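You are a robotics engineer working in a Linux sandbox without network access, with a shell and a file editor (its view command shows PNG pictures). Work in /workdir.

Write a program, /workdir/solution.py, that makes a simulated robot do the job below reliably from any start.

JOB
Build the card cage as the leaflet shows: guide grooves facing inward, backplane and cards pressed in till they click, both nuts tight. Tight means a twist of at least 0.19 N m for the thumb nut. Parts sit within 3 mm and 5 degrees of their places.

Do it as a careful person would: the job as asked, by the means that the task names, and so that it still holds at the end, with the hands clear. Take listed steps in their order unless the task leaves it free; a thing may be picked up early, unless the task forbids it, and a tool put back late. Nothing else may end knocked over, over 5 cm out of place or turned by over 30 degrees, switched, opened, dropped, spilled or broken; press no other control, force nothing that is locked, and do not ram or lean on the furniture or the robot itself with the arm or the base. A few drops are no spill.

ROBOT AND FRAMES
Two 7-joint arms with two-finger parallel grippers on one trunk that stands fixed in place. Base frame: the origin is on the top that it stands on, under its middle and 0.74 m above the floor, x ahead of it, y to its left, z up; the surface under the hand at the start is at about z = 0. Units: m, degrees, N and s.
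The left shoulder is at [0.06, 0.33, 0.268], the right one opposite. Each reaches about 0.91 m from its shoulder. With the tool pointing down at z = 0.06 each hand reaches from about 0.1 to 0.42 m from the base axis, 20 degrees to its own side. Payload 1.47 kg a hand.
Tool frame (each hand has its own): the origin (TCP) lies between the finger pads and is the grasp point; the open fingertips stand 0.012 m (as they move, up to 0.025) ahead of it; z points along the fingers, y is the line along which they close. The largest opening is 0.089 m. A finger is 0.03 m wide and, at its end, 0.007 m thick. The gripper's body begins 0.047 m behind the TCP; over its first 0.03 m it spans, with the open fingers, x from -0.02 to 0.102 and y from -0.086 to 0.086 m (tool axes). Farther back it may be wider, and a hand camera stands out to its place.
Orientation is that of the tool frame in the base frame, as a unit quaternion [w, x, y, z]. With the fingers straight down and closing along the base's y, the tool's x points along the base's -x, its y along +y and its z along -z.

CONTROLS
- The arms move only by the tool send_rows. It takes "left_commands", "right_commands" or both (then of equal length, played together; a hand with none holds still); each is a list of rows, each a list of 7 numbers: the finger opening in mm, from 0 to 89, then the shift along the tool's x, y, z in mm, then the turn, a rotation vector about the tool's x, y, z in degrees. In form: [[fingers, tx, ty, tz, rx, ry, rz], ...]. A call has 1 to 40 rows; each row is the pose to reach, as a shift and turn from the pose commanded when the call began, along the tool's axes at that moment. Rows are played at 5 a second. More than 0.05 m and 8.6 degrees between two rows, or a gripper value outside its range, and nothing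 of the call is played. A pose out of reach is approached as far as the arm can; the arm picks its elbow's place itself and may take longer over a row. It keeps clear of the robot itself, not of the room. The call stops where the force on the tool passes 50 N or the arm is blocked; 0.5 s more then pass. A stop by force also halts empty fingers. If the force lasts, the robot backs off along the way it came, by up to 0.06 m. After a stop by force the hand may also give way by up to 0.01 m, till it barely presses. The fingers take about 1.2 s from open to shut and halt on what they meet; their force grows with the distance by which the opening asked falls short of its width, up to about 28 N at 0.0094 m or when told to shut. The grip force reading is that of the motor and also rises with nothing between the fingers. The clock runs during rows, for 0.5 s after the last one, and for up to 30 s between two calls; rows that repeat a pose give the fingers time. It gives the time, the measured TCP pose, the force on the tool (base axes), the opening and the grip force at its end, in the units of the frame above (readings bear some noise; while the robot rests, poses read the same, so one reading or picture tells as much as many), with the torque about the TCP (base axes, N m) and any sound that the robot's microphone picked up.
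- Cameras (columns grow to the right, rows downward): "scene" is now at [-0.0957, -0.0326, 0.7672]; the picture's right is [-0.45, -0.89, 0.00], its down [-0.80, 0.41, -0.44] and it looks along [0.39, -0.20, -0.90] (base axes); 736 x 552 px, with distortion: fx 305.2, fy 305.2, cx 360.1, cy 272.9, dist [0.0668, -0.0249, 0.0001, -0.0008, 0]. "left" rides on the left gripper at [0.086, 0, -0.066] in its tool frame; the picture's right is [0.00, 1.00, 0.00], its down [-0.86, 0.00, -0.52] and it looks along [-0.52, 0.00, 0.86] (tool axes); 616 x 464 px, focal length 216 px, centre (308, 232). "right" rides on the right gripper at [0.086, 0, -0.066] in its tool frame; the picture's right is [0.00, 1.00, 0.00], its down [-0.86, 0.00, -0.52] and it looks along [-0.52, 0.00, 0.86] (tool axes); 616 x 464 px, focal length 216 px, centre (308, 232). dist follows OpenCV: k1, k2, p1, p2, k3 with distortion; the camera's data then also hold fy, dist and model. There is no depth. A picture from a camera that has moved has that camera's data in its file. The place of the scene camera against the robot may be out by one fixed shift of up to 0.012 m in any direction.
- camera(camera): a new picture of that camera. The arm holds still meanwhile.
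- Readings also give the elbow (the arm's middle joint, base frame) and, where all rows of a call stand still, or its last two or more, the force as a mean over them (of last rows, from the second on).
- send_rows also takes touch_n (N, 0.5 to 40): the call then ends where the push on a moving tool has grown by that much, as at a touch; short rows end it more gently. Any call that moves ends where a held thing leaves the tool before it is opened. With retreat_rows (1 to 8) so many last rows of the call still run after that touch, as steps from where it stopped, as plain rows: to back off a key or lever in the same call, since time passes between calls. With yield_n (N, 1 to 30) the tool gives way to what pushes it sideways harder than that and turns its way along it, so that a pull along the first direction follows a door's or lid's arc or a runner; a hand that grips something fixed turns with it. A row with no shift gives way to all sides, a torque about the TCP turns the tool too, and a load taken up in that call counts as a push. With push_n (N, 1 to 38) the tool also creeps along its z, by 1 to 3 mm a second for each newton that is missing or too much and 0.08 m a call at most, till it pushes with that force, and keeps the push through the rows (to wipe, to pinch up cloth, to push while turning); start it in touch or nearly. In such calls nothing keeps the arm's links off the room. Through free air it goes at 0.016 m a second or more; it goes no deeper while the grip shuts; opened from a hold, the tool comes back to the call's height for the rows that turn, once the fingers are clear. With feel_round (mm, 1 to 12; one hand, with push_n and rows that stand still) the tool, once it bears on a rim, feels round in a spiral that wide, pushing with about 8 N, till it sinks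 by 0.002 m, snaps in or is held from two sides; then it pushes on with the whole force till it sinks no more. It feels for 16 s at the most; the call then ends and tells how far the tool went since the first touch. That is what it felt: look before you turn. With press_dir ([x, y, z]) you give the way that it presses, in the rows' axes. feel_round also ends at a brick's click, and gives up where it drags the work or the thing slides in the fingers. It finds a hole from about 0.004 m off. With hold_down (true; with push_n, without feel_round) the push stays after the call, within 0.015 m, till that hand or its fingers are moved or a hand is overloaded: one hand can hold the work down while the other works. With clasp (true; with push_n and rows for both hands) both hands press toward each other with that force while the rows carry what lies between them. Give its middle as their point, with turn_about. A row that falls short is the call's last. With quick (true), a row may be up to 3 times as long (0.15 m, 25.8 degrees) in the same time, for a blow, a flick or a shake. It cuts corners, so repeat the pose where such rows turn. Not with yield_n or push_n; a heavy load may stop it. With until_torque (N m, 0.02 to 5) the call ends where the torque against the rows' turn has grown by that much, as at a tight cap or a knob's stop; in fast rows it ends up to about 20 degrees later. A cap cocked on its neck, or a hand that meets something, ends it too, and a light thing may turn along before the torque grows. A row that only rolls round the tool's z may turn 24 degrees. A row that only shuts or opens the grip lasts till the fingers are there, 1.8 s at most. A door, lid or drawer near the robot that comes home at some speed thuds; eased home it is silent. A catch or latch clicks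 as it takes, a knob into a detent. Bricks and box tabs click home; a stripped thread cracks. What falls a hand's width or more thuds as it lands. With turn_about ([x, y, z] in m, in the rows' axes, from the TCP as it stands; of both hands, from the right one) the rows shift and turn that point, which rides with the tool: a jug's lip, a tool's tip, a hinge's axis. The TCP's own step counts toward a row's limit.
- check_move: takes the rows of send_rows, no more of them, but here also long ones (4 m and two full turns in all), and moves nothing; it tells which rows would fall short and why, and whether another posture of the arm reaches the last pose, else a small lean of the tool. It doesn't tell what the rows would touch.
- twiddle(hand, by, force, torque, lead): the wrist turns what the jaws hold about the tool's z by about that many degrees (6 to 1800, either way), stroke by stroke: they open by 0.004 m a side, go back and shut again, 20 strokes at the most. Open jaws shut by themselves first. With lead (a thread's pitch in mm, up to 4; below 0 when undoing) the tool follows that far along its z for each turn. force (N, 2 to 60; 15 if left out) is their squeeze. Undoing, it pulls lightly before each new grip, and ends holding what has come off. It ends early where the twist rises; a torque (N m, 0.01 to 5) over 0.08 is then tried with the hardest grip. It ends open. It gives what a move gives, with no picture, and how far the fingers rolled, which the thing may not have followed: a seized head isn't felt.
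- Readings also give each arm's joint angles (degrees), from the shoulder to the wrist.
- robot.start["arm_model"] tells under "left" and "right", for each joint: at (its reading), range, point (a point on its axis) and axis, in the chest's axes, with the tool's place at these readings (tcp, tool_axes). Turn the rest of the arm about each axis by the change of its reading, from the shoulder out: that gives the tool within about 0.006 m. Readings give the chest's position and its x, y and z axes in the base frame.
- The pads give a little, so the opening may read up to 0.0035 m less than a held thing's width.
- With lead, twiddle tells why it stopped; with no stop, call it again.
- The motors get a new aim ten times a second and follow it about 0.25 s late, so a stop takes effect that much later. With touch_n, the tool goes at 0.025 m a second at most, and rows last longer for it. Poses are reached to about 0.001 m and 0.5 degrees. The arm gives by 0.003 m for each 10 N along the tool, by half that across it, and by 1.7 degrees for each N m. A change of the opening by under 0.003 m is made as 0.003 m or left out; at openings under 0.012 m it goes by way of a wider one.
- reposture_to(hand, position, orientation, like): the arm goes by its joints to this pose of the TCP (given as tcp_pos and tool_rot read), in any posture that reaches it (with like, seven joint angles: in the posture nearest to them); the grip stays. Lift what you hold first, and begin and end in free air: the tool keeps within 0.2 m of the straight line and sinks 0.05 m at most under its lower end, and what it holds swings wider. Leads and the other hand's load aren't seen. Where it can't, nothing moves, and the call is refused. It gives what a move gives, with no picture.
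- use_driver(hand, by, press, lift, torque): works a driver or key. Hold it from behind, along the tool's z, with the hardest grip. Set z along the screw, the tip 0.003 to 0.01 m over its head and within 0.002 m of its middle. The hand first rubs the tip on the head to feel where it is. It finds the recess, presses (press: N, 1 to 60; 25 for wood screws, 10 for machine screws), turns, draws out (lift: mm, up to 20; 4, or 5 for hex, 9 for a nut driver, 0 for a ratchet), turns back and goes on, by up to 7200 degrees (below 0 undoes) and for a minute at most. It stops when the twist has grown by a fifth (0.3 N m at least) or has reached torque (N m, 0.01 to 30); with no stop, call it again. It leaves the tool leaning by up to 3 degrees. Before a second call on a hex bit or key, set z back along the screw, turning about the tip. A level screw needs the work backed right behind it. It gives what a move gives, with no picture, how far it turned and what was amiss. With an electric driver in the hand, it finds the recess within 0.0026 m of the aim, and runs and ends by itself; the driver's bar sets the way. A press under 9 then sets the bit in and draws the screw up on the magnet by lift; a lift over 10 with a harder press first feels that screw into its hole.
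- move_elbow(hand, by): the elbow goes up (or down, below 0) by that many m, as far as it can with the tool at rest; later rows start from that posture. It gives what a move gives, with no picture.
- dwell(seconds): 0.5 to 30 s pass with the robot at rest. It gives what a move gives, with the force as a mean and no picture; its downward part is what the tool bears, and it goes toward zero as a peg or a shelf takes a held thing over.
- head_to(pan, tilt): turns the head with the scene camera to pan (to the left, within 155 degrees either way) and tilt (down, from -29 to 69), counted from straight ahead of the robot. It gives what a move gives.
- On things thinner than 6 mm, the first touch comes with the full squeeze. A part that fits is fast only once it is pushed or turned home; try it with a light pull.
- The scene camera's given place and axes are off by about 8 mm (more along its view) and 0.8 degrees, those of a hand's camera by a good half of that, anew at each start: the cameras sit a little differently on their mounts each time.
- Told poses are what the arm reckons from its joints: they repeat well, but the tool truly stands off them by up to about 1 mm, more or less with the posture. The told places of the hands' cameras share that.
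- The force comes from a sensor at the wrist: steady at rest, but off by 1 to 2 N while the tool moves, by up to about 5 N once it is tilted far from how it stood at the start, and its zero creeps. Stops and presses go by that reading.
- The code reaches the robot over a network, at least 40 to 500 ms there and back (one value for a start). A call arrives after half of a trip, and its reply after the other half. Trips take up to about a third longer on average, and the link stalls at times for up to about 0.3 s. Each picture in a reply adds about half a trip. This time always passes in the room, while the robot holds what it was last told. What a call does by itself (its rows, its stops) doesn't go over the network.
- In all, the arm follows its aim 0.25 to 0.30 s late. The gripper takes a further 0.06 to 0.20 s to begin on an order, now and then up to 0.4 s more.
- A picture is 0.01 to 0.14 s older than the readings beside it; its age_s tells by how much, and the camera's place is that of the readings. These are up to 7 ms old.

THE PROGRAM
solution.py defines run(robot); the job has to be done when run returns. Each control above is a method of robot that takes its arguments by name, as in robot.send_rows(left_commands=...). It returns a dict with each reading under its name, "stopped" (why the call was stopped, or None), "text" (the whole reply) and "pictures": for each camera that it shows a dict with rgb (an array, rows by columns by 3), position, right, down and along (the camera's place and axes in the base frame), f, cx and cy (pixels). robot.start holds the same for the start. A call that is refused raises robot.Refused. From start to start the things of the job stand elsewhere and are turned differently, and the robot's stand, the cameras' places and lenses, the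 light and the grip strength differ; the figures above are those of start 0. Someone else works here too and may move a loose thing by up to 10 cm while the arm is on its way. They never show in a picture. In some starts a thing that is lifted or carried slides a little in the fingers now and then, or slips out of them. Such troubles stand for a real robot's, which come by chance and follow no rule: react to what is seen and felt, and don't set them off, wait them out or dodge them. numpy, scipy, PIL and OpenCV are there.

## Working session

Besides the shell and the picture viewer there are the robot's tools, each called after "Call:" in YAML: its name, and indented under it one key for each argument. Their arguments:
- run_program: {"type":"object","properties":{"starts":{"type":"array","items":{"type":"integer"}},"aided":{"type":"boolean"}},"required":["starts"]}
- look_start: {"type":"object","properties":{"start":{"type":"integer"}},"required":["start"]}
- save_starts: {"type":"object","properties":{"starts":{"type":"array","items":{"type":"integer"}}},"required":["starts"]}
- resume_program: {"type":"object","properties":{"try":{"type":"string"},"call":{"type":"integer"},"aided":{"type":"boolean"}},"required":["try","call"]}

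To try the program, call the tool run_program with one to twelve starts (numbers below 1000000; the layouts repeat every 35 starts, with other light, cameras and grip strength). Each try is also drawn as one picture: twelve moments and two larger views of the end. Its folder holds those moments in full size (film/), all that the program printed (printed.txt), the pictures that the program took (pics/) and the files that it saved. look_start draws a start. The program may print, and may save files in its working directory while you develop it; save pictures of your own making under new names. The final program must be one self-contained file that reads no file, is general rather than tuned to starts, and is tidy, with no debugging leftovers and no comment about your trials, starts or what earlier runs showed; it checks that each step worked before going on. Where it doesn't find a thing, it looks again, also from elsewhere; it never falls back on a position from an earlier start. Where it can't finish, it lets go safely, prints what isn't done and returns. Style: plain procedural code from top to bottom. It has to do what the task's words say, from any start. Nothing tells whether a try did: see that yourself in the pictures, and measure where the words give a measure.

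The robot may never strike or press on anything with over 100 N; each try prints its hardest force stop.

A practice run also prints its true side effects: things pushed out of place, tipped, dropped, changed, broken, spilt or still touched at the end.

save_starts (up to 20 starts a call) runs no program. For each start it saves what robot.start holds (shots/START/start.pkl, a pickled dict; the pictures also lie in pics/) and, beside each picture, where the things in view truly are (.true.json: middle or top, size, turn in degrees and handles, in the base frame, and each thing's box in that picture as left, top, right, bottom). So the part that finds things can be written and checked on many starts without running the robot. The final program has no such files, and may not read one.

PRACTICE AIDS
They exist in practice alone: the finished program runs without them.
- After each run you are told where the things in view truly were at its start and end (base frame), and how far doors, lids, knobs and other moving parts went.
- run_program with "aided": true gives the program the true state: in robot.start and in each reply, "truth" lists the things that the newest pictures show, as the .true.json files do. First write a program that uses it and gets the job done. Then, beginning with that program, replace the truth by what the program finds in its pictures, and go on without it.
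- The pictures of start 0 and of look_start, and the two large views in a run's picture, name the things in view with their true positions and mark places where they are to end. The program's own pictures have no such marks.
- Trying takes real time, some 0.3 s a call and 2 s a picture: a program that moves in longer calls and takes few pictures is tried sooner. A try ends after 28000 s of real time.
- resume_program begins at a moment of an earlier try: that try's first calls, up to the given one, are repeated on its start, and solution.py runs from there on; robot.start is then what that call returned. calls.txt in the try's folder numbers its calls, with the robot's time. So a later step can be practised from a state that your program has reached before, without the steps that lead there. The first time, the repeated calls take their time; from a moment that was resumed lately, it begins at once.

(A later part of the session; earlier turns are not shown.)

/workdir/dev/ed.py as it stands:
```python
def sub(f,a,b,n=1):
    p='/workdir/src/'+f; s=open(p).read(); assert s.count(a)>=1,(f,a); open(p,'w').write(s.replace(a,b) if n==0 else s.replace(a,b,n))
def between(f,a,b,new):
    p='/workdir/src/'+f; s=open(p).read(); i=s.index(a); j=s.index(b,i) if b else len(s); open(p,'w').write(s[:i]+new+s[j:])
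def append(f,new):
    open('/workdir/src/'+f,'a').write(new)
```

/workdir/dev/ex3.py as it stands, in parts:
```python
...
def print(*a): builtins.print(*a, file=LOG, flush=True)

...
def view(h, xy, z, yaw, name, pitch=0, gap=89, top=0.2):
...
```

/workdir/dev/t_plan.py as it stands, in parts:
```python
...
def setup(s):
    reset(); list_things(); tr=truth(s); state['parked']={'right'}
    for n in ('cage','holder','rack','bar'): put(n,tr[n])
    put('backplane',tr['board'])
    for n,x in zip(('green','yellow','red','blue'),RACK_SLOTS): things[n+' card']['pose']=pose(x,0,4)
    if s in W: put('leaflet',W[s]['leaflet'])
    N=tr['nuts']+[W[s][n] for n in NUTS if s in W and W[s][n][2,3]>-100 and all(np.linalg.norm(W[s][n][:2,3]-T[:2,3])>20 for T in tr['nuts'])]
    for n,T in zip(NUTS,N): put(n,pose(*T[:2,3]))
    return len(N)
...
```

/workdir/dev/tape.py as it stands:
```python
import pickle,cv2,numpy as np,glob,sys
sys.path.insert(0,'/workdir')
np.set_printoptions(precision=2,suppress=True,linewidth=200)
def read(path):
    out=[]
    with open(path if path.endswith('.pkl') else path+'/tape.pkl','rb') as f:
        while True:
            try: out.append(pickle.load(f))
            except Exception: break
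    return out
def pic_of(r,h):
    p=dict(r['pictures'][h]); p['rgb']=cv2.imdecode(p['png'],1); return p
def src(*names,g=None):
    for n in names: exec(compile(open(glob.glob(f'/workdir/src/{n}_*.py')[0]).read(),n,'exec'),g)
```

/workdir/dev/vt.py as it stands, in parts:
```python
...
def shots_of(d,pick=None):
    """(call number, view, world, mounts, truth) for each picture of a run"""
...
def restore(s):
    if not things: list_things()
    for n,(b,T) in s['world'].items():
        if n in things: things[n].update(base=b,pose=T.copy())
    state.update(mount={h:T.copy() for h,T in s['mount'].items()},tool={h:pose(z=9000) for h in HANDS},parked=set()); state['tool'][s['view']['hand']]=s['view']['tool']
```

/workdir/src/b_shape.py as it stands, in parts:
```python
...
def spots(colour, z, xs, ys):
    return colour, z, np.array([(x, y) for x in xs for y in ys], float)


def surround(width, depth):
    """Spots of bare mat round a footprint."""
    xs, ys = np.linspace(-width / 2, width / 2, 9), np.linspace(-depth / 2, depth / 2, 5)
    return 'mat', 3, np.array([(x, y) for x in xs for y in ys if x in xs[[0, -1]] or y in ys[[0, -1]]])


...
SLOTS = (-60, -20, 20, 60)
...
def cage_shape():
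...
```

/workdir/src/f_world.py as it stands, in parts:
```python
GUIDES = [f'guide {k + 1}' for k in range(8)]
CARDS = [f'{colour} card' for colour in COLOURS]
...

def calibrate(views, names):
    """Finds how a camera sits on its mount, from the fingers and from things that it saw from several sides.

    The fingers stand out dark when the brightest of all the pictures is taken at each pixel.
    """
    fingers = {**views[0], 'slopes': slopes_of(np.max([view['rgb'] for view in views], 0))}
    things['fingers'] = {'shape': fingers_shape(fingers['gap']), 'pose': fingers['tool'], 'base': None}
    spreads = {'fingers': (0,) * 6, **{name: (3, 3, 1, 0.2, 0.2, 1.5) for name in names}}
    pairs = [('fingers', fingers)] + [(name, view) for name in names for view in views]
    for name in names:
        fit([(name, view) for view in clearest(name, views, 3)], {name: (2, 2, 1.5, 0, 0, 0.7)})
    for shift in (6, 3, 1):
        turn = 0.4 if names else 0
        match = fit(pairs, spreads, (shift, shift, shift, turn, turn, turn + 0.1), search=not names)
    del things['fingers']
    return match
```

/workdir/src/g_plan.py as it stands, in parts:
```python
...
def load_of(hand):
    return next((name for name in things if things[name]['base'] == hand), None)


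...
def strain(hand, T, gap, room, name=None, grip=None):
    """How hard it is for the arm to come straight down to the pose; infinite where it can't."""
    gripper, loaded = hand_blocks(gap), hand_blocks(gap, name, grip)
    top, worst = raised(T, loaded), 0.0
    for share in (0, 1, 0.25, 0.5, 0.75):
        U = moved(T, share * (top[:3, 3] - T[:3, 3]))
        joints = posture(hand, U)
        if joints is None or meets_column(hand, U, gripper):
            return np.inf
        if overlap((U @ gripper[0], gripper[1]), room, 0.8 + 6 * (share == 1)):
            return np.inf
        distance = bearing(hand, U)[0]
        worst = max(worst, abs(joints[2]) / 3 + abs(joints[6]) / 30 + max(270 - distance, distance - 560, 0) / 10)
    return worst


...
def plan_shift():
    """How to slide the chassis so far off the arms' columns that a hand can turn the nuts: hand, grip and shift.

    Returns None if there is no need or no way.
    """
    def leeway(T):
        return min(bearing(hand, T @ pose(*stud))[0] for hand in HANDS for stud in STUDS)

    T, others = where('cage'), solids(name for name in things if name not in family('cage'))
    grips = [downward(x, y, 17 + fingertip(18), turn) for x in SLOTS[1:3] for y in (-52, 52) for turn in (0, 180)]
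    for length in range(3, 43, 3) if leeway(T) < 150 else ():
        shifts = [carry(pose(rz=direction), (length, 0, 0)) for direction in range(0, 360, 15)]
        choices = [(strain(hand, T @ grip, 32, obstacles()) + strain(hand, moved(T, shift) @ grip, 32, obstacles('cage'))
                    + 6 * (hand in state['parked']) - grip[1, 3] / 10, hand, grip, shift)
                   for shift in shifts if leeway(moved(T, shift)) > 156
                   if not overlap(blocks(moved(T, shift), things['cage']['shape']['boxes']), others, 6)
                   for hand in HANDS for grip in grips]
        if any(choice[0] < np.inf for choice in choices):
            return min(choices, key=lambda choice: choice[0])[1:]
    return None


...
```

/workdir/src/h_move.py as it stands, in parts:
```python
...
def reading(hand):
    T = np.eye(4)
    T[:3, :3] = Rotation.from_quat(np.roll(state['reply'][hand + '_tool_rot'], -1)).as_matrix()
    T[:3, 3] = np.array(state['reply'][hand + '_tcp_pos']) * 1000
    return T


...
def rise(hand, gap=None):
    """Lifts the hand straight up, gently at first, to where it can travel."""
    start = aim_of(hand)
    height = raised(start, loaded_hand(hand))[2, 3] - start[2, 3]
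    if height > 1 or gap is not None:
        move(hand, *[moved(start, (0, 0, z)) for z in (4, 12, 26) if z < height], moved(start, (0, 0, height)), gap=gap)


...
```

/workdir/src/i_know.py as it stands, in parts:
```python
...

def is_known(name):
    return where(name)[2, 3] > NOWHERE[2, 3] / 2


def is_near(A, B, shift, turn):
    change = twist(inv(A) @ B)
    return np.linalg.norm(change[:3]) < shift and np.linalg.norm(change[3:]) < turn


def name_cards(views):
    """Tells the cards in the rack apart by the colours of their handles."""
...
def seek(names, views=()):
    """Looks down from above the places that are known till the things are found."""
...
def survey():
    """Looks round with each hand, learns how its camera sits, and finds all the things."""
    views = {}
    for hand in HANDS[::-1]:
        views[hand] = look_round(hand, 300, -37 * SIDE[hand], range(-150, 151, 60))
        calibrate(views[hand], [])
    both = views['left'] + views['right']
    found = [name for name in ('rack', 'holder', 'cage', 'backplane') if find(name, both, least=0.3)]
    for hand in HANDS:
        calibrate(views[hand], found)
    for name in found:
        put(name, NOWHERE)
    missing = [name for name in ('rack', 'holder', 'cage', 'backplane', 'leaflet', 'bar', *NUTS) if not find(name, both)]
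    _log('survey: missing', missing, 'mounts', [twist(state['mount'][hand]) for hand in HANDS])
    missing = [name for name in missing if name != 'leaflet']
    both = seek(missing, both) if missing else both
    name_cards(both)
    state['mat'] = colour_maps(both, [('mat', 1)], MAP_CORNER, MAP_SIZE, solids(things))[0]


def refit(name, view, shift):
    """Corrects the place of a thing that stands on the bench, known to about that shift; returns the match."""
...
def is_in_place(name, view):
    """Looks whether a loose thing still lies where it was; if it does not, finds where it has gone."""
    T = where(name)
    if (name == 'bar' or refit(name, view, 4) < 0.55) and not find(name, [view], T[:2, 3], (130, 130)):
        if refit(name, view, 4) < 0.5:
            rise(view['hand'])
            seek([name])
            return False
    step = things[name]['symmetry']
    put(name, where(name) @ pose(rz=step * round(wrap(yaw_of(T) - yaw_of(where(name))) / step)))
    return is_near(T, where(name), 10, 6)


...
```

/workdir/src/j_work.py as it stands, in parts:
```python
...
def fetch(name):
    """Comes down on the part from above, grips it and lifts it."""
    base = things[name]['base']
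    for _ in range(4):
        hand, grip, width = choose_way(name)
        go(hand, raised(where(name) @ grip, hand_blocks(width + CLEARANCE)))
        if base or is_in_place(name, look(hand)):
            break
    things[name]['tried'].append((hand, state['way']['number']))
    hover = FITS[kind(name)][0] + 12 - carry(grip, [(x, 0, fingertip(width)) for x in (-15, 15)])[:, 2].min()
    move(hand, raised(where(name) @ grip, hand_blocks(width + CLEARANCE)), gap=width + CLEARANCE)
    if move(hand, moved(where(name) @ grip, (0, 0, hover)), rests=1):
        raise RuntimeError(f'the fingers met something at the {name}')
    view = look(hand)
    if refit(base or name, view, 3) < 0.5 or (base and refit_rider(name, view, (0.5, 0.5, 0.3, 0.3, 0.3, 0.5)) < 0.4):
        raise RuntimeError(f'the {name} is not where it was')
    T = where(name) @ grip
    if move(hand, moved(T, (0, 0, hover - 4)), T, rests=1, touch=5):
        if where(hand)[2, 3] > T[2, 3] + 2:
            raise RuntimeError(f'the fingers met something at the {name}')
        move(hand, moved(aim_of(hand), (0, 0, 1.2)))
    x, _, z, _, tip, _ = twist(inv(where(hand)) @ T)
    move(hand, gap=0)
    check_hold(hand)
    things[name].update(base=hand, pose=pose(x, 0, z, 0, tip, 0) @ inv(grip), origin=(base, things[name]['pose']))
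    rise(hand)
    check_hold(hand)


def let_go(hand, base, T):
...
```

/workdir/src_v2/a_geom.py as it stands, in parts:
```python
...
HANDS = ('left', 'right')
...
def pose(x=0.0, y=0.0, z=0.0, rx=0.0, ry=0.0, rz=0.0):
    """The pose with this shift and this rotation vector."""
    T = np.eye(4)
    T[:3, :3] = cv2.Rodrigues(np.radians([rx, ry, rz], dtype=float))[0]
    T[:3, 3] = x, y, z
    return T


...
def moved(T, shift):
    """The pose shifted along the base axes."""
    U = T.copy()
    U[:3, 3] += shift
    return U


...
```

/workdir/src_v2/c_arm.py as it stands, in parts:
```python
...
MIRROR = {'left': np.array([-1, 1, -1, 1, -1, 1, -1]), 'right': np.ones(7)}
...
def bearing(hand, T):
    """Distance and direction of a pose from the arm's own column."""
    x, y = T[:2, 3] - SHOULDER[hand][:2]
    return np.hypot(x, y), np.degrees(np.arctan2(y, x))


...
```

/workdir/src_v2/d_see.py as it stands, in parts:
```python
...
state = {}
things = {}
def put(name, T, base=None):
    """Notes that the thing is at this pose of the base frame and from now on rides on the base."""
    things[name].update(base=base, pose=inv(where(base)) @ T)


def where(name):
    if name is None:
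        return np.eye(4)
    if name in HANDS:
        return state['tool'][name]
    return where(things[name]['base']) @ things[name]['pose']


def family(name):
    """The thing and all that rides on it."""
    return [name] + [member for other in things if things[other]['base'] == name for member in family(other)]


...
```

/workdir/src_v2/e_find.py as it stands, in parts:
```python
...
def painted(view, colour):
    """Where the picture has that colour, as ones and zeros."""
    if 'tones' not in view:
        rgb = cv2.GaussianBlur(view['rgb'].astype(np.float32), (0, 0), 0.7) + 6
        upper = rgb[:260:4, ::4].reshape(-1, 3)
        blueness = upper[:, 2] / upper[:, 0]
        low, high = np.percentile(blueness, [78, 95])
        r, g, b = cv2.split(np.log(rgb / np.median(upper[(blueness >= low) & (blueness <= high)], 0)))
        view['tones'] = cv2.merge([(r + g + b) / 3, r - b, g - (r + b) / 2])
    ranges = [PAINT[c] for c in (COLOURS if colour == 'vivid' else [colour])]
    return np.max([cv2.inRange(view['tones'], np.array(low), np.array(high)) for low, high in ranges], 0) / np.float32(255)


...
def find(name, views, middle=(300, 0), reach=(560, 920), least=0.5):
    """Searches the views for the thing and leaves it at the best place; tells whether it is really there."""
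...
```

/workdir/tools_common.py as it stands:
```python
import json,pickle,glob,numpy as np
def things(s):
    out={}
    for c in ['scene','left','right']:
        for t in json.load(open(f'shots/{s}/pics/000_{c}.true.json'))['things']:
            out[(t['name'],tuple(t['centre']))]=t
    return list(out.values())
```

```bash
cd /workdir && grep -n -B12 -A12 'TROUBLE' runs/017_start15/log.txt | cut -c1-230 | head -70
```

```text
71-  [41] 99s send l  p=[137.2 464.5  31.8] F=[-0.4, 0.1, 0.6] M=[0.06, -0.08, 0.04] g=12.2  
72-  [42] 101s send l  p=[137.4 464.7 181.6] F=[-1.1, 0.2, -0.4] M=[0.0, -0.18, 0.05] g=12.2  
73-  [43] 104s repo l  p=[250.  173.  182.3] F=[-0.6, -0.4, -0.7] M=[0.06, -0.1, 0.02] g=12.2  
74-  [44] camera left 
75-   refit cage 0.74 [-0.33  0.04 -2.01 -0.04  0.03  0.06] TRUE-EST [ 0.3 -0.1  0.3] yaw -0.5 tilt 0
76-   load TRUE-EST [ 0.   0.2 -0.6] yaw -0.2 tilt 0
77-  [45] 106s send l  p=[249.9 173.  181.9] F=[-0.5, 0.0, -0.6] M=[0.01, -0.08, 0.02] g=12.2  
78-  [46] 109s send l  p=[251.  172.9  70.6] F=[-0.1, -0.3, 0.0] M=[0.09, -0.03, 0.0] g=12.2  
79-  [47] camera left 
80-   refit cage 0.79 [ 0.03  0.22  0.56 -0.   -0.   -0.01] TRUE-EST [ 0.3 -0.3 -0.2] yaw -0.5 tilt 0
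81-   load TRUE-EST [-0.1 -0.9  0.3] yaw -0.2 tilt 0
82-  [48] 111s send l {'touch_n': 3.5} p=[250.  172.2  60.3] F=[-0.6, -0.2, -0.1] M=[0.06, -0.11, 0.04] g=12.2  left hand out of reach, approached as far as the arm can: row 2 (row 2: the arm would meet the robot's body; short by 
83:TROUBLE backplane the left arm does not reach
84-  [49] 113s send l  p=[250.  172.3  60.3] F=[-0.9, -0.2, -0.1] M=[0.07, -0.14, 0.05] g=12.2  
85-  [50] 115s send l  p=[250.3 173.1 181.4] F=[-0.5, 0.1, -0.2] M=[0.01, -0.09, 0.02] g=12.2  
86-  [51] 116s send l  p=[250.5 172.9 182.4] F=[-0.3, -0.3, -0.4] M=[0.07, -0.06, 0.0] g=12.2  
87-  [52] camera left 
88-   refit cage 0.76 [ 0.39  0.02 -0.45  0.   -0.    0.06] TRUE-EST [-0.1 -0.3  0.2] yaw -0.5 tilt 0
89-   load TRUE-EST [ 0.3 -0.1  0.1] yaw 0.3 tilt 0
90-  [53] 118s send l  p=[250.5 172.9 182.1] F=[-0.7, -0.1, -0.4] M=[0.04, -0.12, 0.03] g=12.2  
91-  [54] 120s send l  p=[250.6 173.3  71. ] F=[-1.3, -0.5, -0.3] M=[0.1, -0.21, 0.07] g=12.2  
92-  [55] camera left 
93-   refit cage 0.8 [-0.27 -0.09  0.43 -0.    0.   -0.05] TRUE-EST [ 0.2 -0.2 -0.2] yaw -0.5 tilt 0
94-   load TRUE-EST [ 0.5 -0.6  0.1] yaw 0.3 tilt 0
95-  [56] 122s send l {'touch_n': 3.5} p=[251.  173.2  60.4] F=[-0.9, 0.1, -0.2] M=[0.02, -0.15, 0.04] g=12.2  left hand out of reach, approached as far as the arm can: row 2 (row 2: the arm would meet the robot's body; short by 0
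96:TROUBLE backplane the left arm does not reach
97-  [57] 124s send l  p=[251.  173.3  60.5] F=[-0.9, 0.1, -0.3] M=[0.02, -0.16, 0.04] g=12.2  
98-  [58] 126s send l  p=[250.7 173.5 181.9] F=[-0.6, -0.3, -0.3] M=[0.06, -0.1, 0.02] g=12.2  
99-   way round 3 0
100-  [59] 128s repo l  p=[251.5 172.9 222. ] F=[-0.9, 0.1, -0.6] M=[0.0, -0.16, 0.03] g=12.2  
101-  [60] 131s repo l  p=[136.9 464.7 221.7] F=[-0.8, 0.0, -0.7] M=[0.01, -0.14, 0.03] g=12.2  
102-  [61] 132s repo l  p=[138.1 464.5 181.7] F=[-0.7, -0.3, -0.3] M=[0.07, -0.13, 0.03] g=12.2  
103-  [62] camera left 
104-   load TRUE-EST [-0.4  0.  -0.3] yaw 0.1 tilt 0
105-  [63] 134s send l  p=[137.2 463.3  61.6] F=[-1.3, 0.0, -0.1] M=[0.03, -0.21, 0.05] g=12.2  
106-  [64] 137s send l {'touch_n': 8} p=[137.2 464.1  31.9] F=[-1.1, -2.2, 8.2] M=[0.09, -0.23, 0.03] g=12.2  
107-  [65] 138s send l  p=[137.2 464.2  31.8] F=[-0.8, 0.0, 0.4] M=[0.02, -0.12, 0.03] g=25.6  
108-  [66] 140s send l  p=[136.9 464.4  64.6] F=[-0.7, -0.1, 0.2] M=[0.02, -0.1, 0.02] g=25.6  
109-  [67] 142s send l  p=[137.2 464.  178.3] F=[-0.7, 0.4, 0.5] M=[-0.03, -0.1, 0.02] g=25.6  
110-PLAN backplane left 50 [ -20.     -7.37   30.71 -122.05  122.05   10.68] (142.6, 66.8) (237.2, -44.2) 
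111-  [68] 144s send l  p=[137.3 464.  176.5] F=[-0.6, -0.6, 0.1] M=[0.09, -0.09, 0.01] g=25.6  
112-  [69] camera left 
113-   refit backplane 0.85 [ 0.66  0.51 -0.36  0.   -0.    0.15] TRUE-EST [-0.5 -0.4  0.8] yaw -0.1 tilt 0
114-  [70] 145s send l  p=[136.2 463.7 177.4] F=[-0.7, -0.6, 0.4] M=[0.1, -0.11, 0.01] g=25.6  
115-  [71] 148s send l  p=[136.9 462.5  53.6] F=[-0.6, -0.3, 0.3] M=[0.05, -0.1, 0.01] g=25.6  
116-  [72] camera left 
117-   refit backplane 0.04 [-8.51 -2.11  0.13 -0.   -0.    0.08] TRUE-EST [-39.8 -59.5   0.7] yaw -1.2 tilt 0
118:TROUBLE backplane the backplane is not where it was
119-  [73] 150s send l  p=[136.9 462.5  53.7] F=[-0.6, -0.1, 0.4] M=[0.03, -0.1, 0.01] g=25.6  
120-  [74] 152s send l  p=[136.9 462.5  53.6] F=[-0.7, -0.5, 0.2] M=[0.08, -0.11, 0.01] g=33.6  
121-  [75] 154s send l  p=[136.4 463.2 176.9] F=[-0.8, 0.1, 0.2] M=[0.01, -0.13, 0.01] g=33.6  
122-  [76] 159s repo l  p=[293.9 -51.3 329.6] F=[-0.7, -0.3, 0.0] M=[0.04, -0.11, 0.01] g=33.6  
123-  [77] camera left 
124-  [78] 163s repo l  p=[294.3 -50.4 329.9] F=[-0.3, -0.4, 0.3] M=[0.07, -0.05, 0.01] g=33.6  
125-  [79] camera left 
126-  [80] 167s repo l  p=[293.6 -50.4 329.7] F=[-0.5, 0.0, 0.3] M=[0.0, -0.09, 0.01] g=33.6  
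127-  [81] camera left 
128-  [82] 174s repo l  p=[324.1 445.9 329.4] F=[-0.8, -0.4, 0.5] M=[0.05, -0.13, 0.01] g=33.6  
129-  [83] camera left 
130-  [84] 178s repo l  p=[324.5 445.6 329.9] F=[-0.7, -0.4, 0.1] M=[0.06, -0.12, 0.0] g=33.6  
```

```bash
cd /workdir && cat > /tmp/a3.py <<'E'
import sys; sys.path.insert(0,'/workdir/dev')
from vt import *
np.set_printoptions(precision=0,suppress=True,linewidth=200)
# all readings in run 017 with high q4 : what the arm did, and all shortfalls
import glob
rows=[]
for d in sorted(glob.glob('runs/01[57]_start*')+glob.glob('runs/020*')):
    k=0
    try: R=list(read(d))
    except Exception as e: print(d,e); continue
    for n,a,r in R:
        if isinstance(r,str): continue
        if n=='send_rows':
            h='left' if 'left_commands' in a else 'right'
            q=np.array(r[h+'_joint angles'])*MIRROR[h]; state['reply']=r; T=reading(h)
            short='out of reach' in r['text']
            if short or q[3]>175: rows.append((d[5:],k,short,q,bearing(h,T)[0],T[2,3],bearing(h,T@pose(z=-200))[0],np.degrees(np.arccos(-T[2,2]))))
        k+=1
last=None
for r in rows:
    key=(r[0],tuple((r[3]/12).round()))
    if r[2] or (key!=last and (r[3][3]>176.5)): print(r[0],r[1],'SHORT' if r[2] else '     ',r[3],'r %.0f z %.0f rw %.0f lean %.0f'%r[4:])
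    last=key
E
python3 /tmp/a3.py | head -70
```

```text
015_start10 38       [-17. -51.  40. 181.  40.  60.   0.] r 154 z 54 rw 184 lean 10
015_start10 40       [-24. -46.  53. 181.  52.  55.  -6.] r 153 z 31 rw 183 lean 10
015_start10 316       [-34. -28.  -0. 177.  29.  54.  31.] r 161 z 52 rw 202 lean 30
015_start10 318       [-32. -21.  -1. 177.  33.  48.  27.] r 162 z 32 rw 202 lean 30
015_start10 333       [ 73. -33.   3. 180.   3.  33.  13.] r 213 z 51 rw 212 lean 0
015_start10 335       [ 73. -24.   3. 181.   4.  24.  13.] r 212 z 28 rw 212 lean 0
015_start11 305       [ 18. -22.  -0. 177. -24.  51. -20.] r 137 z 32 rw 200 lean 30
015_start15 46       [ -9. -36. -27. 177. -58.  40. -74.] r 247 z 71 rw 212 lean 21
015_start15 48 SHORT [-12. -32. -26. 177. -60.  36. -73.] r 247 z 62 rw 212 lean 21
015_start15 58 SHORT [-12. -33. -26. 177. -60.  36. -73.] r 247 z 62 rw 211 lean 21
015_start15 75       [ 13. -80.  82. 177.  73.  85. -60.] r 154 z 31 rw 188 lean 10
015_start15 83       [ -36.  -32.    1.  177.  -16.   30. -110.] r 248 z 69 rw 228 lean 10
015_start15 85       [ -40.  -24.    2.  178.  -20.   22. -107.] r 248 z 46 rw 229 lean 10
015_start15 91       [ -35.  -35.   -0.  177.  -16.   33. -111.] r 247 z 79 rw 227 lean 10
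015_start15 611       [-53. -57.  -0. 179.   6.  66.  35.] r 159 z 102 rw 183 lean 10
015_start17 67       [-24. -68.   2. 179.   1.  69.  74.] r 172 z 131 rw 172 lean 0
015_start17 70       [-51. -74.  41. 180.  41.  74.  46.] r 173 z 101 rw 172 lean 0
015_start17 72       [-54. -78.  35. 177.  34.  80.  46.] r 172 z 133 rw 171 lean 0
015_start17 218 SHORT [71. 22.  5. 91. -3. 69. -6.] r 568 z 202 rw 578 lean 3
015_start17 220 SHORT [71. 22.  5. 90. -3. 72. -6.] r 567 z 218 rw 578 lean 3
015_start17 222 SHORT [71. 22.  5. 90. -3. 72. -6.] r 567 z 218 rw 578 lean 3
015_start17 224 SHORT [71. 22.  5. 90. -3. 72. -6.] r 567 z 218 rw 578 lean 3
015_start17 226 SHORT [71. 22.  5. 90. -3. 72. -6.] r 567 z 218 rw 578 lean 3
015_start17 228 SHORT [71. 22.  5. 90. -3. 72. -6.] r 567 z 218 rw 578 lean 3
015_start2 43       [ 120.  -60.  -67.  178.  -78.   58. -107.] r 230 z 54 rw 198 lean 10
015_start2 45       [ 124.  -54.  -76.  177.  -86.   52. -102.] r 230 z 31 rw 198 lean 10
015_start2 108       [ -6. -73.  -0. 180.  -0.  85.  -0.] r 110 z 123 rw 150 lean 12
015_start2 112       [ -6. -73.  -0. 180.  -0.  85.   0.] r 110 z 123 rw 151 lean 12
015_start2 116       [ -6. -73.  -0. 180.  -0.  85.   0.] r 110 z 123 rw 150 lean 12
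015_start2 120       [ -6. -74.  -0. 180.  -0.  86.   0.] r 108 z 123 rw 149 lean 12
015_start2 126       [  1. -73.  -9. 179.  -7.  85.   7.] r 110 z 123 rw 152 lean 12
015_start2 155       [ -5. -71.  -1. 179.  -1.  84.   1.] r 109 z 121 rw 153 lean 13
015_start2 169       [  2. -73. -11. 181.  -9.  84.   7.] r 109 z 113 rw 151 lean 12
015_start2 193       [  8. -76. -19. 181. -16.  86.  13.] r 108 z 114 rw 149 lean 12
015_start2 249 SHORT [  82.  -51.  -85.  153.  -24.   95. -135.] r 113 z 114 rw 271 lean 54
015_start2 259 SHORT [  25.   -9.  -24.  155.    4.   86. -173.] r 113 z 113 rw 269 lean 53
015_start29 38       [ 53. -34.   1. 178.  11.  44.  36.] r 186 z 54 rw 211 lean 10
015_start29 40       [ 55. -26.   1. 179.  13.  35.  34.] r 185 z 30 rw 210 lean 10
015_start3 38       [-73. -30.   1. 178.   1.  32. -40.] r 223 z 51 rw 223 lean 0
015_start3 40       [-73. -22.   1. 179.   1.  23. -39.] r 222 z 28 rw 222 lean 0
015_start31 49       [ 43. -36.   2. 179.  15.  42.  49.] r 192 z 54 rw 207 lean 10
015_start31 61       [ 63. -30.   5. 178.   4.  32.  79.] r 222 z 52 rw 222 lean 0
015_start31 63       [ 63. -22.   5. 179.   4.  23.  79.] r 223 z 29 rw 222 lean 0
015_start31 229       [-15. -49.  10. 177.  10.  52. 160.] r 206 z 100 rw 207 lean 0
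017_start0 176       [ 15. -62.   1. 177.   1.  65. 114.] r 186 z 131 rw 186 lean 0
017_start0 178       [ 15. -57.   1. 181.   1.  57. 114.] r 186 z 100 rw 186 lean 0
017_start0 193       [ 34. -66.  -0. 177.  -8.  76. -45.] r 151 z 134 rw 171 lean 10
017_start0 195       [ 34. -65.  -1. 179.  -8.  73. -45.] r 151 z 121 rw 171 lean 10
017_start0 199       [ 34. -67.  -0. 177.  -8.  76. -45.] r 151 z 134 rw 170 lean 10
017_start0 201       [ 38. -63.  -7. 181. -14.  70. -40.] r 151 z 103 rw 172 lean 10
017_start0 218       [ 36. -63.   0. 177.  -0.  66. -45.] r 182 z 132 rw 182 lean 0
017_start0 219       [ 36. -63.   0. 177.  -0.  66. -45.] r 183 z 132 rw 183 lean 0
017_start0 325       [-24. -34.  -0. 178.   1.  46.   5.] r 178 z 53 rw 212 lean 10
017_start0 327       [-24. -26.  -1. 179.   1.  37.   5.] r 177 z 29 rw 212 lean 10
017_start0 353       [-52. -31.  -1. 179.  -1.  32.   8.] r 217 z 51 rw 217 lean 0
017_start0 355       [-52. -23.  -1. 180.  -1.  24.   8.] r 217 z 28 rw 217 lean 0
017_start1 69       [ -8. -53.   2. 179.   2.  54.  87.] r 196 z 100 rw 196 lean 0
017_start1 322       [-15. -77.  -0. 178.  -0.  79. -10.] r 153 z 149 rw 154 lean 0
017_start1 329       [-14. -77.  -2. 178.  -2.  79. -79.] r 153 z 149 rw 153 lean nan
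017_start1 331       [  1. -80. -17. 178. -18.  81. -38.] r 153 z 147 rw 153 lean 0
017_start1 332       [  7. -81. -23. 177. -23.  83. -58.] r 153 z 146 rw 154 lean 0
017_start1 334       [-18. -78.   2. 180.   2.  78.  30.] r 154 z 141 rw 152 lean 1
017_start14 99       [ 31. -53.   0. 178. -10.  61. 129.] r 177 z 102 rw 194 lean 10
017_start14 203       [-13. -50.   2. 178.   2.  52.  80.] r 204 z 100 rw 204 lean 0
017_start14 218       [-15. -72.   2. 180.   2.  72.  77.] r 164 z 132 rw 164 lean 0
017_start14 220       [-32. -74.  25. 181.  25.  73.  60.] r 164 z 115 rw 164 lean 0
017_start14 221       [-47. -83.  47. 181.  47.  82.  45.] r 164 z 100 rw 164 lean 0
017_start14 238       [  6. -73.  -2. 180.  -2.  73. -82.] r 162 z 131 rw 162 lean 0
017_start14 241       [ 18. -74. -17. 180. -17.  75. -69.] r 163 z 130 rw 163 lean 0
017_start14 314       [-59. -27.  -0. 177.  -0.  30.  59.] r 229 z 49 rw 229 lean 0/tmp/a3.py:17: RuntimeWarning: invalid value encountered in arccos
  if short or q[3]>175: rows.append((d[5:],k,short,q,bearing(h,T)[0],T[2,3],bearing(h,T@pose(z=-200))[0],np.degrees(np.arccos(-T[2,2]))))
Exception ignored on flushing sys.stdout:
BrokenPipeError: [Errno 32] Broken pipe
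```

```bash
cd /workdir && grep -h 'nut height' runs/017*/log.txt | awk '{printf "%.1f ", $3}'; echo; grep -h 'rider.*nut' runs/017*/log.txt | cut -c1-140 | head -24; grep -h 'twid' runs/017_start0/log.txt | cut -c1-330
```

```text
118.4 114.3 118.5 115.5 117.7 112.5 118.1 114.7 118.4 115.6 118.2 114.5 119.6 114.9 115.0 118.5 115.0 118.3 115.2 119.2 117.4 117.7 120.0 115.9 115.7 119.0 117.0 118.0 113.8 116.9 112.9 120.0 117.7 117.8 113.5 
   rider first nut 0.93 [-0.05  0.27 -0.76  0.19  0.07 -0.02] TRUE-EST [ 0.4 -0.6 -0.1] yaw -163.3 tilt 0
   rider first nut 0.85 [-0.17  0.05  0.06 -0.   -0.   -0.  ] TRUE-EST [0.4 0.2 0. ] yaw -175.4 tilt 0
   rider second nut 0.95 [ 0.19 -0.68  0.04  0.15  0.04 -0.01] TRUE-EST [103.4 180.7  -7.4] yaw 34.8 tilt 0
   rider second nut 0.89 [-0.03 -0.01 -0.95  0.    0.    0.  ] TRUE-EST [103.3 180.   -0. ] yaw 34.7 tilt 0
   rider first nut 0.9 [-0.01 -0.25 -0.26 -0.17  0.03  0.01] TRUE-EST [-284.4   69.6 -121.6] yaw 10.6 tilt 0
   rider first nut 0.91 [ 0.03  0.05  1.91 -0.    0.   -0.  ] TRUE-EST [-284.8   68.7 -115.3] yaw 10.7 tilt 0
   rider second nut 0.84 [ 0.04 -0.13 -0.26 -0.11 -0.08 -0.  ] TRUE-EST [-0.8 -0.2 -0.7] yaw 5.8 tilt 0
   rider second nut 0.85 [ 0.02  0.04 -0.07 -0.    0.    0.  ] TRUE-EST [-0.8 -0.3 -0.4] yaw -4.3 tilt 0
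   rider first nut 0.96 [ 0.05 -0.26 -0.45 -0.25 -0.03  0.01] TRUE-EST [ 0.4  0.3 -0.3] yaw -121.0 tilt 0
   rider first nut 0.84 [ 0.2   0.63  0.06 -0.12  0.05 -0.01] TRUE-EST [ 219.3 -115.7 -121.9] yaw 132.5 tilt 0
   rider first nut 0.84 [-0.02 -0.03 -0.98  0.   -0.   -0.  ] TRUE-EST [ 219.2 -115.7 -114.8] yaw 132.6 tilt 0
   rider second nut 0.8 [ 0.14  0.32 -0.82  0.23 -0.01  0.01] TRUE-EST [ 0.1 -0.4  0.1] yaw 101.7 tilt 0
   rider second nut 0.9 [-0.01 -0.13 -0.01  0.    0.   -0.  ] TRUE-EST [ 0.6 -0.1 -0.1] yaw 95.7 tilt 0
   rider first nut 0.89 [ 0.03 -0.26 -0.51 -0.21  0.03 -0.01] TRUE-EST [ 0.1 -0.4  0. ] yaw -18.9 tilt 0
   rider first nut 0.99 [-0.13  0.28 -0.45  0.23  0.01  0.  ] TRUE-EST [-0.6 -0.3 -0.1] yaw -95.5 tilt 0
   rider first nut 0.93 [-0.21 -0.3  -0.24 -0.14  0.04  0.  ] TRUE-EST [ 0.1  0.3 -0.4] yaw 117.1 tilt 0
   rider first nut 0.94 [ 0.   -0.1   0.15  0.    0.    0.  ] TRUE-EST [-0.3  0.1 -0.1] yaw 105.1 tilt 0
   rider second nut 0.9 [-0.2   0.42 -0.4   0.01 -0.    0.01] TRUE-EST [ 180.2 -104.4   -6.3] yaw -135.0 tilt 0
   rider second nut 0.88 [-0.11  0.07 -0.37  0.   -0.   -0.  ] TRUE-EST [ 180.2 -104.     0.2] yaw -135.0 tilt 0
   rider first nut 0.89 [-0.28  0.36 -0.68  0.21 -0.06 -0.02] TRUE-EST [-0.3 -0.5  0.2] yaw -77.5 tilt 0
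   rider first nut 0.9 [ 0.01 -0.08  0.02 -0.13 -0.    0.  ] TRUE-EST [-199.4  241.  -121.4] yaw -159.3 tilt 0
   rider first nut 0.8 [-0.08 -0.01  0.07 -0.   -0.   -0.  ] TRUE-EST [-199.9  240.3 -115.6] yaw -159.2 tilt 0
   rider second nut 0.94 [ 0.03  0.32 -0.51  0.19  0.01  0.  ] TRUE-EST [-0.5 -0.7 -0.7] yaw 69.0 tilt 0
   rider second nut 0.94 [-0.1  -0.06 -2.76 -0.   -0.   -0.  ] TRUE-EST [-0.1 -0.1 -0.4] yaw 57.0 tilt 0
  [343] 587s twid r {'by': 1800, 'torque': 0.28} p=[ 168.  -185.7  146.9] F=[0.1, 0.3, -0.6] M=[-0.04, 0.01, 0.0] g=38.0  fingers rolled: 1120.0 | strokes: 7
  [346] 665s twid r {'by': 1800, 'torque': 0.28} p=[ 167.8 -185.4  142.8] F=[-0.3, 0.3, -0.4] M=[-0.06, -0.05, 0.01] g=37.6 STOP the twist at the wrist rose to the torque asked for fingers rolled: 1052.0 | strokes: 8 | stopped: 
  [371] 763s twid r {'by': 1800, 'torque': 0.28} p=[ 373.9 -217.   146.9] F=[-0.2, 0.1, -0.3] M=[-0.03, -0.04, 0.02] g=38.0  fingers rolled: 1180.0 | strokes: 7
  [374] 839s twid r {'by': 1800, 'torque': 0.28} p=[ 373.9 -217.5  143.9] F=[-0.7, -0.3, -0.7] M=[0.03, -0.1, 0.01] g=36.4 STOP the twist at the wrist rose to the torque asked for fingers rolled: 948.0 | strokes: 8 | stopped: 
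```

```bash
cd /workdir && cat > /tmp/a4.py <<'E'
import sys; sys.path.insert(0,'/workdir/dev')
from vt import *
variant=sys.argv[1]
def cage_colours():
    riders=[n for n in family('cage')[1:]]
    if not riders: return cage_shape()['colours']
    at=lambda names:np.array([things[n]['pose'][:2,3]+d for n in names for d in ((0,-3),(0,3))])
    guides=[n for n in riders if n in GUIDES]; cards=[n for n in riders if n in CARDS]
    free=np.array([(x,y) for x in SLOTS for y in (-52,52) if all(np.hypot(*(things[n]['pose'][:2,3]-(x,y)))>5 for n in guides)])
    G=[surround(270,190)]
    if len(free): G.append(('black',26,free))
    if guides and not cards: G.append(('white',95,at(guides)))
    if cards: G.append(('vivid',116,np.array([things[n]['pose'][:2,3]+(0,y) for n in cards for y in (-10,0,10)])))
    G.append(spots('covered',3,range(-105,106,35),(-58,0,58)))
    if variant=='b': G.append(spots('covered',76,(-113,113),(-58,-20,20,58)))
    return G
_p=painted
def painted(view,colour): return 1-_p(view,'mat') if colour=='covered' else _p(view,colour)
for d in ('017_start0','017_start3','017_start6','017_start15','017_start29'):
    S=shots_of('runs/'+d,lambda k,r:any(b in HANDS for b,_ in r['world'][0].values()))
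    out=[]
    for s in S:
        restore(s); v=s['view']
        if v['tool'][2,3]<170 : continue
        ld=load_of(v['hand']); T=where('cage')
        if np.linalg.norm(v['tool'][:2,3]-T[:2,3])>140 or (out and out[-1][0]==ld): continue
        things['cage']['shape']['colours']=cage_colours()
        put('cage',moved(T,(60,50,0))); ok=find('cage',[v],T[:2,3]+(60,50),(130,130))
        out.append((ld,'+' if ok and is_near(T,where('cage'),4,2) else 'X' if ok else '-'))
    print(d,''.join(o[1] for o in out),flush=True)
E
sed -i 's/^def is_known/def is_known/' src/i_know.py; (python3 /tmp/a4.py a > /tmp/a.txt & python3 /tmp/a4.py b > /tmp/b.txt; wait); cat /tmp/a.txt /tmp/b.txt
```

```text
Traceback (most recent call last):
  File "/tmp/a4.py", line 28, in <module>
    put('cage',moved(T,(60,50,0))); ok=find('cage',[v],T[:2,3]+(60,50),(130,130))
                                       ~~~~^^^^^^^^^^^^^^^^^^^^^^^^^^^^^^^^^^^^^^
  File "e", line 93, in find
  File "e", line 65, in likely_places
    V.append(dict(n=k,view=v,world=r['world'][0],mount=r['world'][1],truth=r.get('truth'),run=d))
    ~~~~~~~~^^^^^^^^^^^^^^^^^^^^^^^^^^^^^^^^^^^^^^^^^^^^^^^^^^^^^^^^^^^^^^^^^^^^^^^^^^^^^^^^^^^^^
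  File "e", line 53, in colour_maps
    """(call number, view, world, mounts, truth) for each picture of a run"""
                                                      ^^^^^^^^^^^^^^^^^^^^^
  File "e", line 24, in painted
    for t in tt:
              ^^
KeyError: 'covered'
Traceback (most recent call last):
  File "/tmp/a4.py", line 28, in <module>
    put('cage',moved(T,(60,50,0))); ok=find('cage',[v],T[:2,3]+(60,50),(130,130))
                                       ~~~~^^^^^^^^^^^^^^^^^^^^^^^^^^^^^^^^^^^^^^
  File "e", line 93, in find
  File "e", line 65, in likely_places
    V.append(dict(n=k,view=v,world=r['world'][0],mount=r['world'][1],truth=r.get('truth'),run=d))
    ~~~~~~~~^^^^^^^^^^^^^^^^^^^^^^^^^^^^^^^^^^^^^^^^^^^^^^^^^^^^^^^^^^^^^^^^^^^^^^^^^^^^^^^^^^^^^
  File "e", line 53, in colour_maps
    """(call number, view, world, mounts, truth) for each picture of a run"""
                                                      ^^^^^^^^^^^^^^^^^^^^^
  File "e", line 24, in painted
    for t in tt:
              ^^
KeyError: 'covered'
```

```bash
cd /workdir && sed -i 's/^_p=painted/import vt; _p=vt.painted/; s/^for d in (/vt.painted=painted\nfor d in (/' /tmp/a4.py && (python3 /tmp/a4.py a > /tmp/a.txt & python3 /tmp/a4.py b > /tmp/b.txt; wait); cat /tmp/a.txt /tmp/b.txt
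```

```text
017_start0 -++++++++++++++-
017_start3 ++++++++++++++-+
017_start6 ++++++++++++++++
017_start15 ++++++++++-++--+
017_start29 +++++++++++++--+
017_start0 -++++++++++++++-
017_start3 +++++++++++++-++
017_start6 ++++++++++++++++
017_start15 ++++++++++++++-+
017_start29 +++++++++++++--+
```

```bash
cd /workdir && rm -rf src_v3 && cp -r src src_v3 && cat > /tmp/e1.py <<'E'
import sys; sys.path.insert(0,'/workdir/dev')
from ed import *
# colours of the filled cage
sub('e_find.py','''    if 'tones' not in view:
''','''    if colour == 'covered':
        return 1 - painted(view, 'mat')
    if 'tones' not in view:
''')
sub('f_world.py','''def calibrate(views, names):''','''def recolour_cage():
    """Sets the spots of colour by which the cage is found to what has been built into it."""
    tops = {name: things[name]['pose'][:2, 3] for name in family('cage')[1:]}
    guides, cards = ([tops[name] + (0, y) for name in names if name in tops for y in ys]
                     for names, ys in ((GUIDES, (-3, 3)), (CARDS, (-10, 0, 10))))
    sockets = [(x, y) for x in SLOTS for y in (-52, 52) if all(np.hypot(*(top - (x, y))) > 5 for top in guides)]
    groups = [('black', 26, sockets), ('white', 95, [] if cards else guides), ('vivid', 116, cards)]
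    things['cage']['shape']['colours'] = [(colour, z, np.array(points)) for colour, z, points in groups if points] + [
        spots('covered', 3, range(-105, 106, 35), (-58, 0, 58)), spots('covered', 76, (-113, 113), (-58, -20, 20, 58)),
        surround(270, 190)]


def calibrate(views, names):''')
# the bar: a new place only where it fits better
between('i_know.py',"    T = where(name)\n    if (name == 'bar' or refit","    step = things[name]['symmetry']",'''    T, match = where(name), refit(name, view, 4)
    if match < 0.55 or name == 'bar':
        if not find(name, [view], T[:2, 3], (130, 130), least=max(match, 0.5)) and match < 0.5:
            rise(view['hand'])
            seek([name])
            return False
''')
# postures near the limit
sub('g_plan.py','''        worst = max(worst, abs(joints[2]) / 3 + abs(joints[6]) / 30 + max(270 - distance, distance - 560, 0) / 10)
''','''        cramp = abs(joints[2]) / 3 + abs(joints[6]) / 30 + max(joints[3] - 172, 0) * abs(joints[4]) / 12
        worst = max(worst, cramp + max(270 - distance, distance - 560, 0) / 10)
''')
sub('g_plan.py',"for shift in shifts if leeway(moved(T, shift)) > 156\n","for shift in shifts if leeway(moved(T, shift)) > 156 and np.linalg.norm(T[:3, 3] + shift - state['home']) < 43\n")
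sub('i_know.py',"    name_cards(both)\n","    name_cards(both)\n    state['home'] = where('cage')[:3, 3]\n")
sub('j_work.py',"    rise(hand)\n    if not things[name]['seated']:\n        raise RuntimeError(f'the {name} is not seen in its seat')\n","    rise(hand)\n    if not things[name]['seated']:\n        raise RuntimeError(f'the {name} is not seen in its seat')\n")
E
python3 /tmp/e1.py && sed -i "s/state\['parked'\]={'right'}/state['parked']={'right'}; state['home']=tr['cage'][:3,3]/" dev/t_plan.py && (python3 dev/t_plan.py $(seq 0 17) > /tmp/p1.txt & python3 dev/t_plan.py $(seq 18 34) > /tmp/p2.txt; wait); cat /tmp/p1.txt /tmp/p2.txt | cut -c1-200
```

```text
0 ba:l gu:l l l l r r l-10[27] ry+10[45] ca:r r r r ba:r nu:T12r+10[29] T3r 3s
1 ba:l gu:l l l l l l l l ca:l l l l ba:l nu:T14l-55[77] 1s
2 ba:R(l>220,0)r+10[34] gu:ry+20[54] r+20[37] r+20[38] r-55[108] r r r r ca:r r r r ba:r@-40[37] nu:T11r T14r 5s
3 ba:l gu:l l l l l l l l ca:r r r r ba:r+10 nu:T3r 1s
4 ba:r+20[32] gu:l l l l l l l l ca:l l l l ba:l@-40 nu:T3l-10 2s
5 ba:l gu:ly+20[60] l+10 l+10 l l l l l ca:l l l l ba:l nu:T11l 2s
6 ba:l-10[27] gu:r r r r r r r r ca:r r r r ba:r nu:T4r 2s
7 ba:l gu:l l l l l l l l ca:l l l l ba:r nu:T4r 2s
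8 ba:l gu:l r r r r r r r ca:r r r r ba:r nu:T4r-20[46] T3r 3s
9 ba:l gu:l l l l l l l l ca:l l l l ba:l@-41+10[33] nu:T3l 2s
10 ba:l-30[61] gu:l l l l l l l l ca:r r r r ba:r+30[57] nu:T10l 2s
11 ba:l+10 gu:l l l l ly l l l ca:r r r r ba:r+30[53] nu:T3r 2s
12 ba:l gu:l l l l l l l l ca:r r r r ba:r nu:T3r+20[34] 2s
13 ba:l+30[50] gu:l l l ly+10[37] l l l l ca:l l l l ba:l nu:T3l T14l+10[32] 3s
14 SHIFT left [29. 16.  0.] ba:l+10 gu:l l l l l l l l+10[28] ca:l l l l ba:l nu:T14l T3l 3s
15 ba:l+20[67] gu:l l l l l+10[31] l-10[26] l l ca:l l l l ba:l@-85+20[67] nu:T3l+20 T9l+10 4s
16 SHIFT left [ 6. 23.  0.] ba:l gu:l l l ly+10[27] l l l l ca:r r r r ba:r nu:T3r 2s
17 SHIFT left [17. -5.  0.] ba:l gu:l l l l l l l l ca:r r r r ba:l+20[45] nu:T14l+10[25] T3l 4s
18 ba:l+10[33] gu:l l l l l l l l ca:l l l l ba:l@-40[26] nu:T3l 2s
19 SHIFT left [28. 28.  0.] ba:r gu:l l l l r r r r ca:r r r r ba:r nu:T14r+10[31] 2s
20 ba:l gu:l l l l l l l l ca:l l r r ba:r-10 nu:T3r+10 2s
21 ba:l+10[30] gu:l l l l l l l l ca:l l l l ba:l nu:T6l+10 2s
22 ba:l-30[55] gu:l l l l l l l l ca:l l l l ba:l nu:T3l 2s
23 ba:l-10[32] gu:l l l l l l l l ca:r r r r ba:l@40[29] nu:T3r T3r+20[35] 3s
24 SHIFT left [9. 0. 0.] ba:l gu:l l l l l l l l ca:l l l l ba:l nu:T14l 2s
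25 ba:l+20[35] gu:l l l l l l l l ca:r r r r ba:r+10 nu:T4r 2s
26 SHIFT left [23.  6.  0.] ba:l gu:ly+10[33] l l l r r r r ca:r r r r ba:r nu:T14r 2s
27 ba:l gu:l l l l l l l l ca:l l l l ba:l+30[43] nu:T3l 2s
28 ba:l+10[52] gu:l l l l l+10[27] l l l ca:l l l l ba:l nu:T3l 2s
29 ba:l+10[32] gu:l l l l l l l l ca:l l l l ba:r@-82[87] nu:T3l 3s
30 ba:l+10[34] gu:r r r r r r r r ca:r r r r ba:r nu:T3r T3r 3s
31 ba:r+20[43] gu:r r r r r r r r ca:r r r r ba:r nu:T3r T3r-20[42] 3s
32 ba:l gu:l l l l l l l l ca:l l l l ba:l nu:T3l 2s
33 ba:l gu:l l l l l l l l ca:l l l l ba:l+30[32] nu:T3r+10 2s
34 ba:l gu:l-10 l l l l l l ry+10[39] ca:r r r r ba:r nu:T15r 2s
```

```bash
cd /workdir && cat > solution.py <<'E'
def run(robot):
    a={'hand': 'left', 'position': [0.27434714225783446, 0.23058215476767588, 0.18138163991276726], 'like': [27.716803593334163, -59.787463883350455, 0.010496919234185498, 170.47579482159836, -3.812844439666293, 60.02247389792376, 21.25], 'orientation': [0.006107064053485756, 0.9937697695442709, -0.07045091446032903, 0.08614532813958407]}
    print(robot.start.get('left_joint angles'))
    for k in range(2):
        try:
            r=robot.reposture_to(**a); print('ok',r['left_joint angles']); break
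        except robot.Refused as e:
            print('refused',e)
            try:
                r=robot.move_elbow(hand='left',by=0.2); print(r['left_joint angles'],r['left_tcp_pos'],r['stopped'],r['text'][-200:])
            except robot.Refused as e: print('elbow refused',e)
E
sed -n 320,326p runs/017_start17/calls.txt | cut -c1-150
```

```text
320 479.5 s send_rows
321 481.0 s send_rows
322 482.8 s send_rows
323 484.6 s send_rows
324 486.4 s send_rows
325 487.4 s send_rows
326 487.5 s camera
```

Call:
resume_program:
  try: "017_start17"
  call: 322

```text
start 17: the program ran to its end; ended at 488 s after 3 calls; force stops 0; side effects: wj bar is still touched; picture: runs/021_start17/film.png
truly, at the start (base frame, m): cage chassis middle [0.271, 0.201, 0.064], turned -8.0 degrees; card guide middle [0.568, 0.358, 0.048], turned 45.0 degrees; card guide middle [0.54, 0.33, 0.048], turned 45.0 degrees; card guide middle [0.512, 0.301, 0.048], turned 45.0 degrees; card guide middle [0.484, 0.273, 0.048], turned 45.0 degrees; card guide middle [0.605, 0.321, 0.048], turned -135.0 degrees; card guide middle [0.577, 0.293, 0.048], turned -135.0 degrees; card guide middle [0.549, 0.265, 0.048], turned -135.0 degrees; card guide middle [0.52, 0.236, 0.048], turned -135.0 degrees; hold-down bar middle [0.01, 0.172, 0.006], turned -55.0 degrees; backplane middle [0.407, 0.493, 0.008], turned 33.0 degrees; red card middle [0.158, -0.047, 0.053], turned -135.0 degrees; green card middle [0.22, 0.015, 0.053], turned -135.0 degrees; blue card middle [0.127, -0.079, 0.053], turned -135.0 degrees; yellow card middle [0.189, -0.016, 0.053], turned -135.0 degrees; thumb nut middle [0.044, -0.143, 0.007], turned -141.0 degrees
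truly, at the end (base frame, m): cage chassis middle [0.272, 0.201, 0.064], turned -8.0 degrees; card guide middle [0.339, 0.244, 0.053], turned -8.0 degrees; card guide middle [0.299, 0.249, 0.053], turned -8.0 degrees; card guide middle [0.259, 0.255, 0.053], turned -8.0 degrees; card guide middle [0.22, 0.261, 0.053], turned -8.0 degrees; card guide middle [0.324, 0.141, 0.053], turned 172.0 degrees; card guide middle [0.284, 0.147, 0.053], turned 172.0 degrees; card guide middle [0.245, 0.152, 0.053], turned 172.0 degrees; card guide middle [0.205, 0.158, 0.053], turned 172.0 degrees; hold-down bar middle [0.276, 0.23, 0.157], turned 172.0 degrees; backplane middle [0.272, 0.201, 0.022], turned -8.0 degrees; red card middle [0.212, 0.209, 0.07], turned -8.0 degrees; green card middle [0.252, 0.204, 0.07], turned -8.0 degrees; blue card middle [0.292, 0.198, 0.07], turned -8.0 degrees; yellow card middle [0.331, 0.193, 0.07], turned -8.0 degrees; thumb nut middle [0.044, -0.143, 0.007], turned -141.0 degrees
[147.4, -78.4, -39.9, 165.1, -29.1, 91.3, -97.1]
refused it found no way there; nothing moved
[110.0, -61.5, -10.8, 167.1, -2.0, 80.4, -129.4] [0.0109, 0.17, 0.1816] None  119.6, -1.0, 79.6, 0.9]
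right_elbow: [0.0659, -0.2831, 0.562]
chest position: [0.0001, 0.0, 0.2679]
chest axes: [[1.0, 0.0001, 0.0], [-0.0001, 1.0, 0.0], [0.0, 0.0, 1.0]]
head pan, tilt: [20.5, 66.8]
ok [27.7, -59.9, 0.0, 170.5, -3.8, 60.0, 21.4]
```

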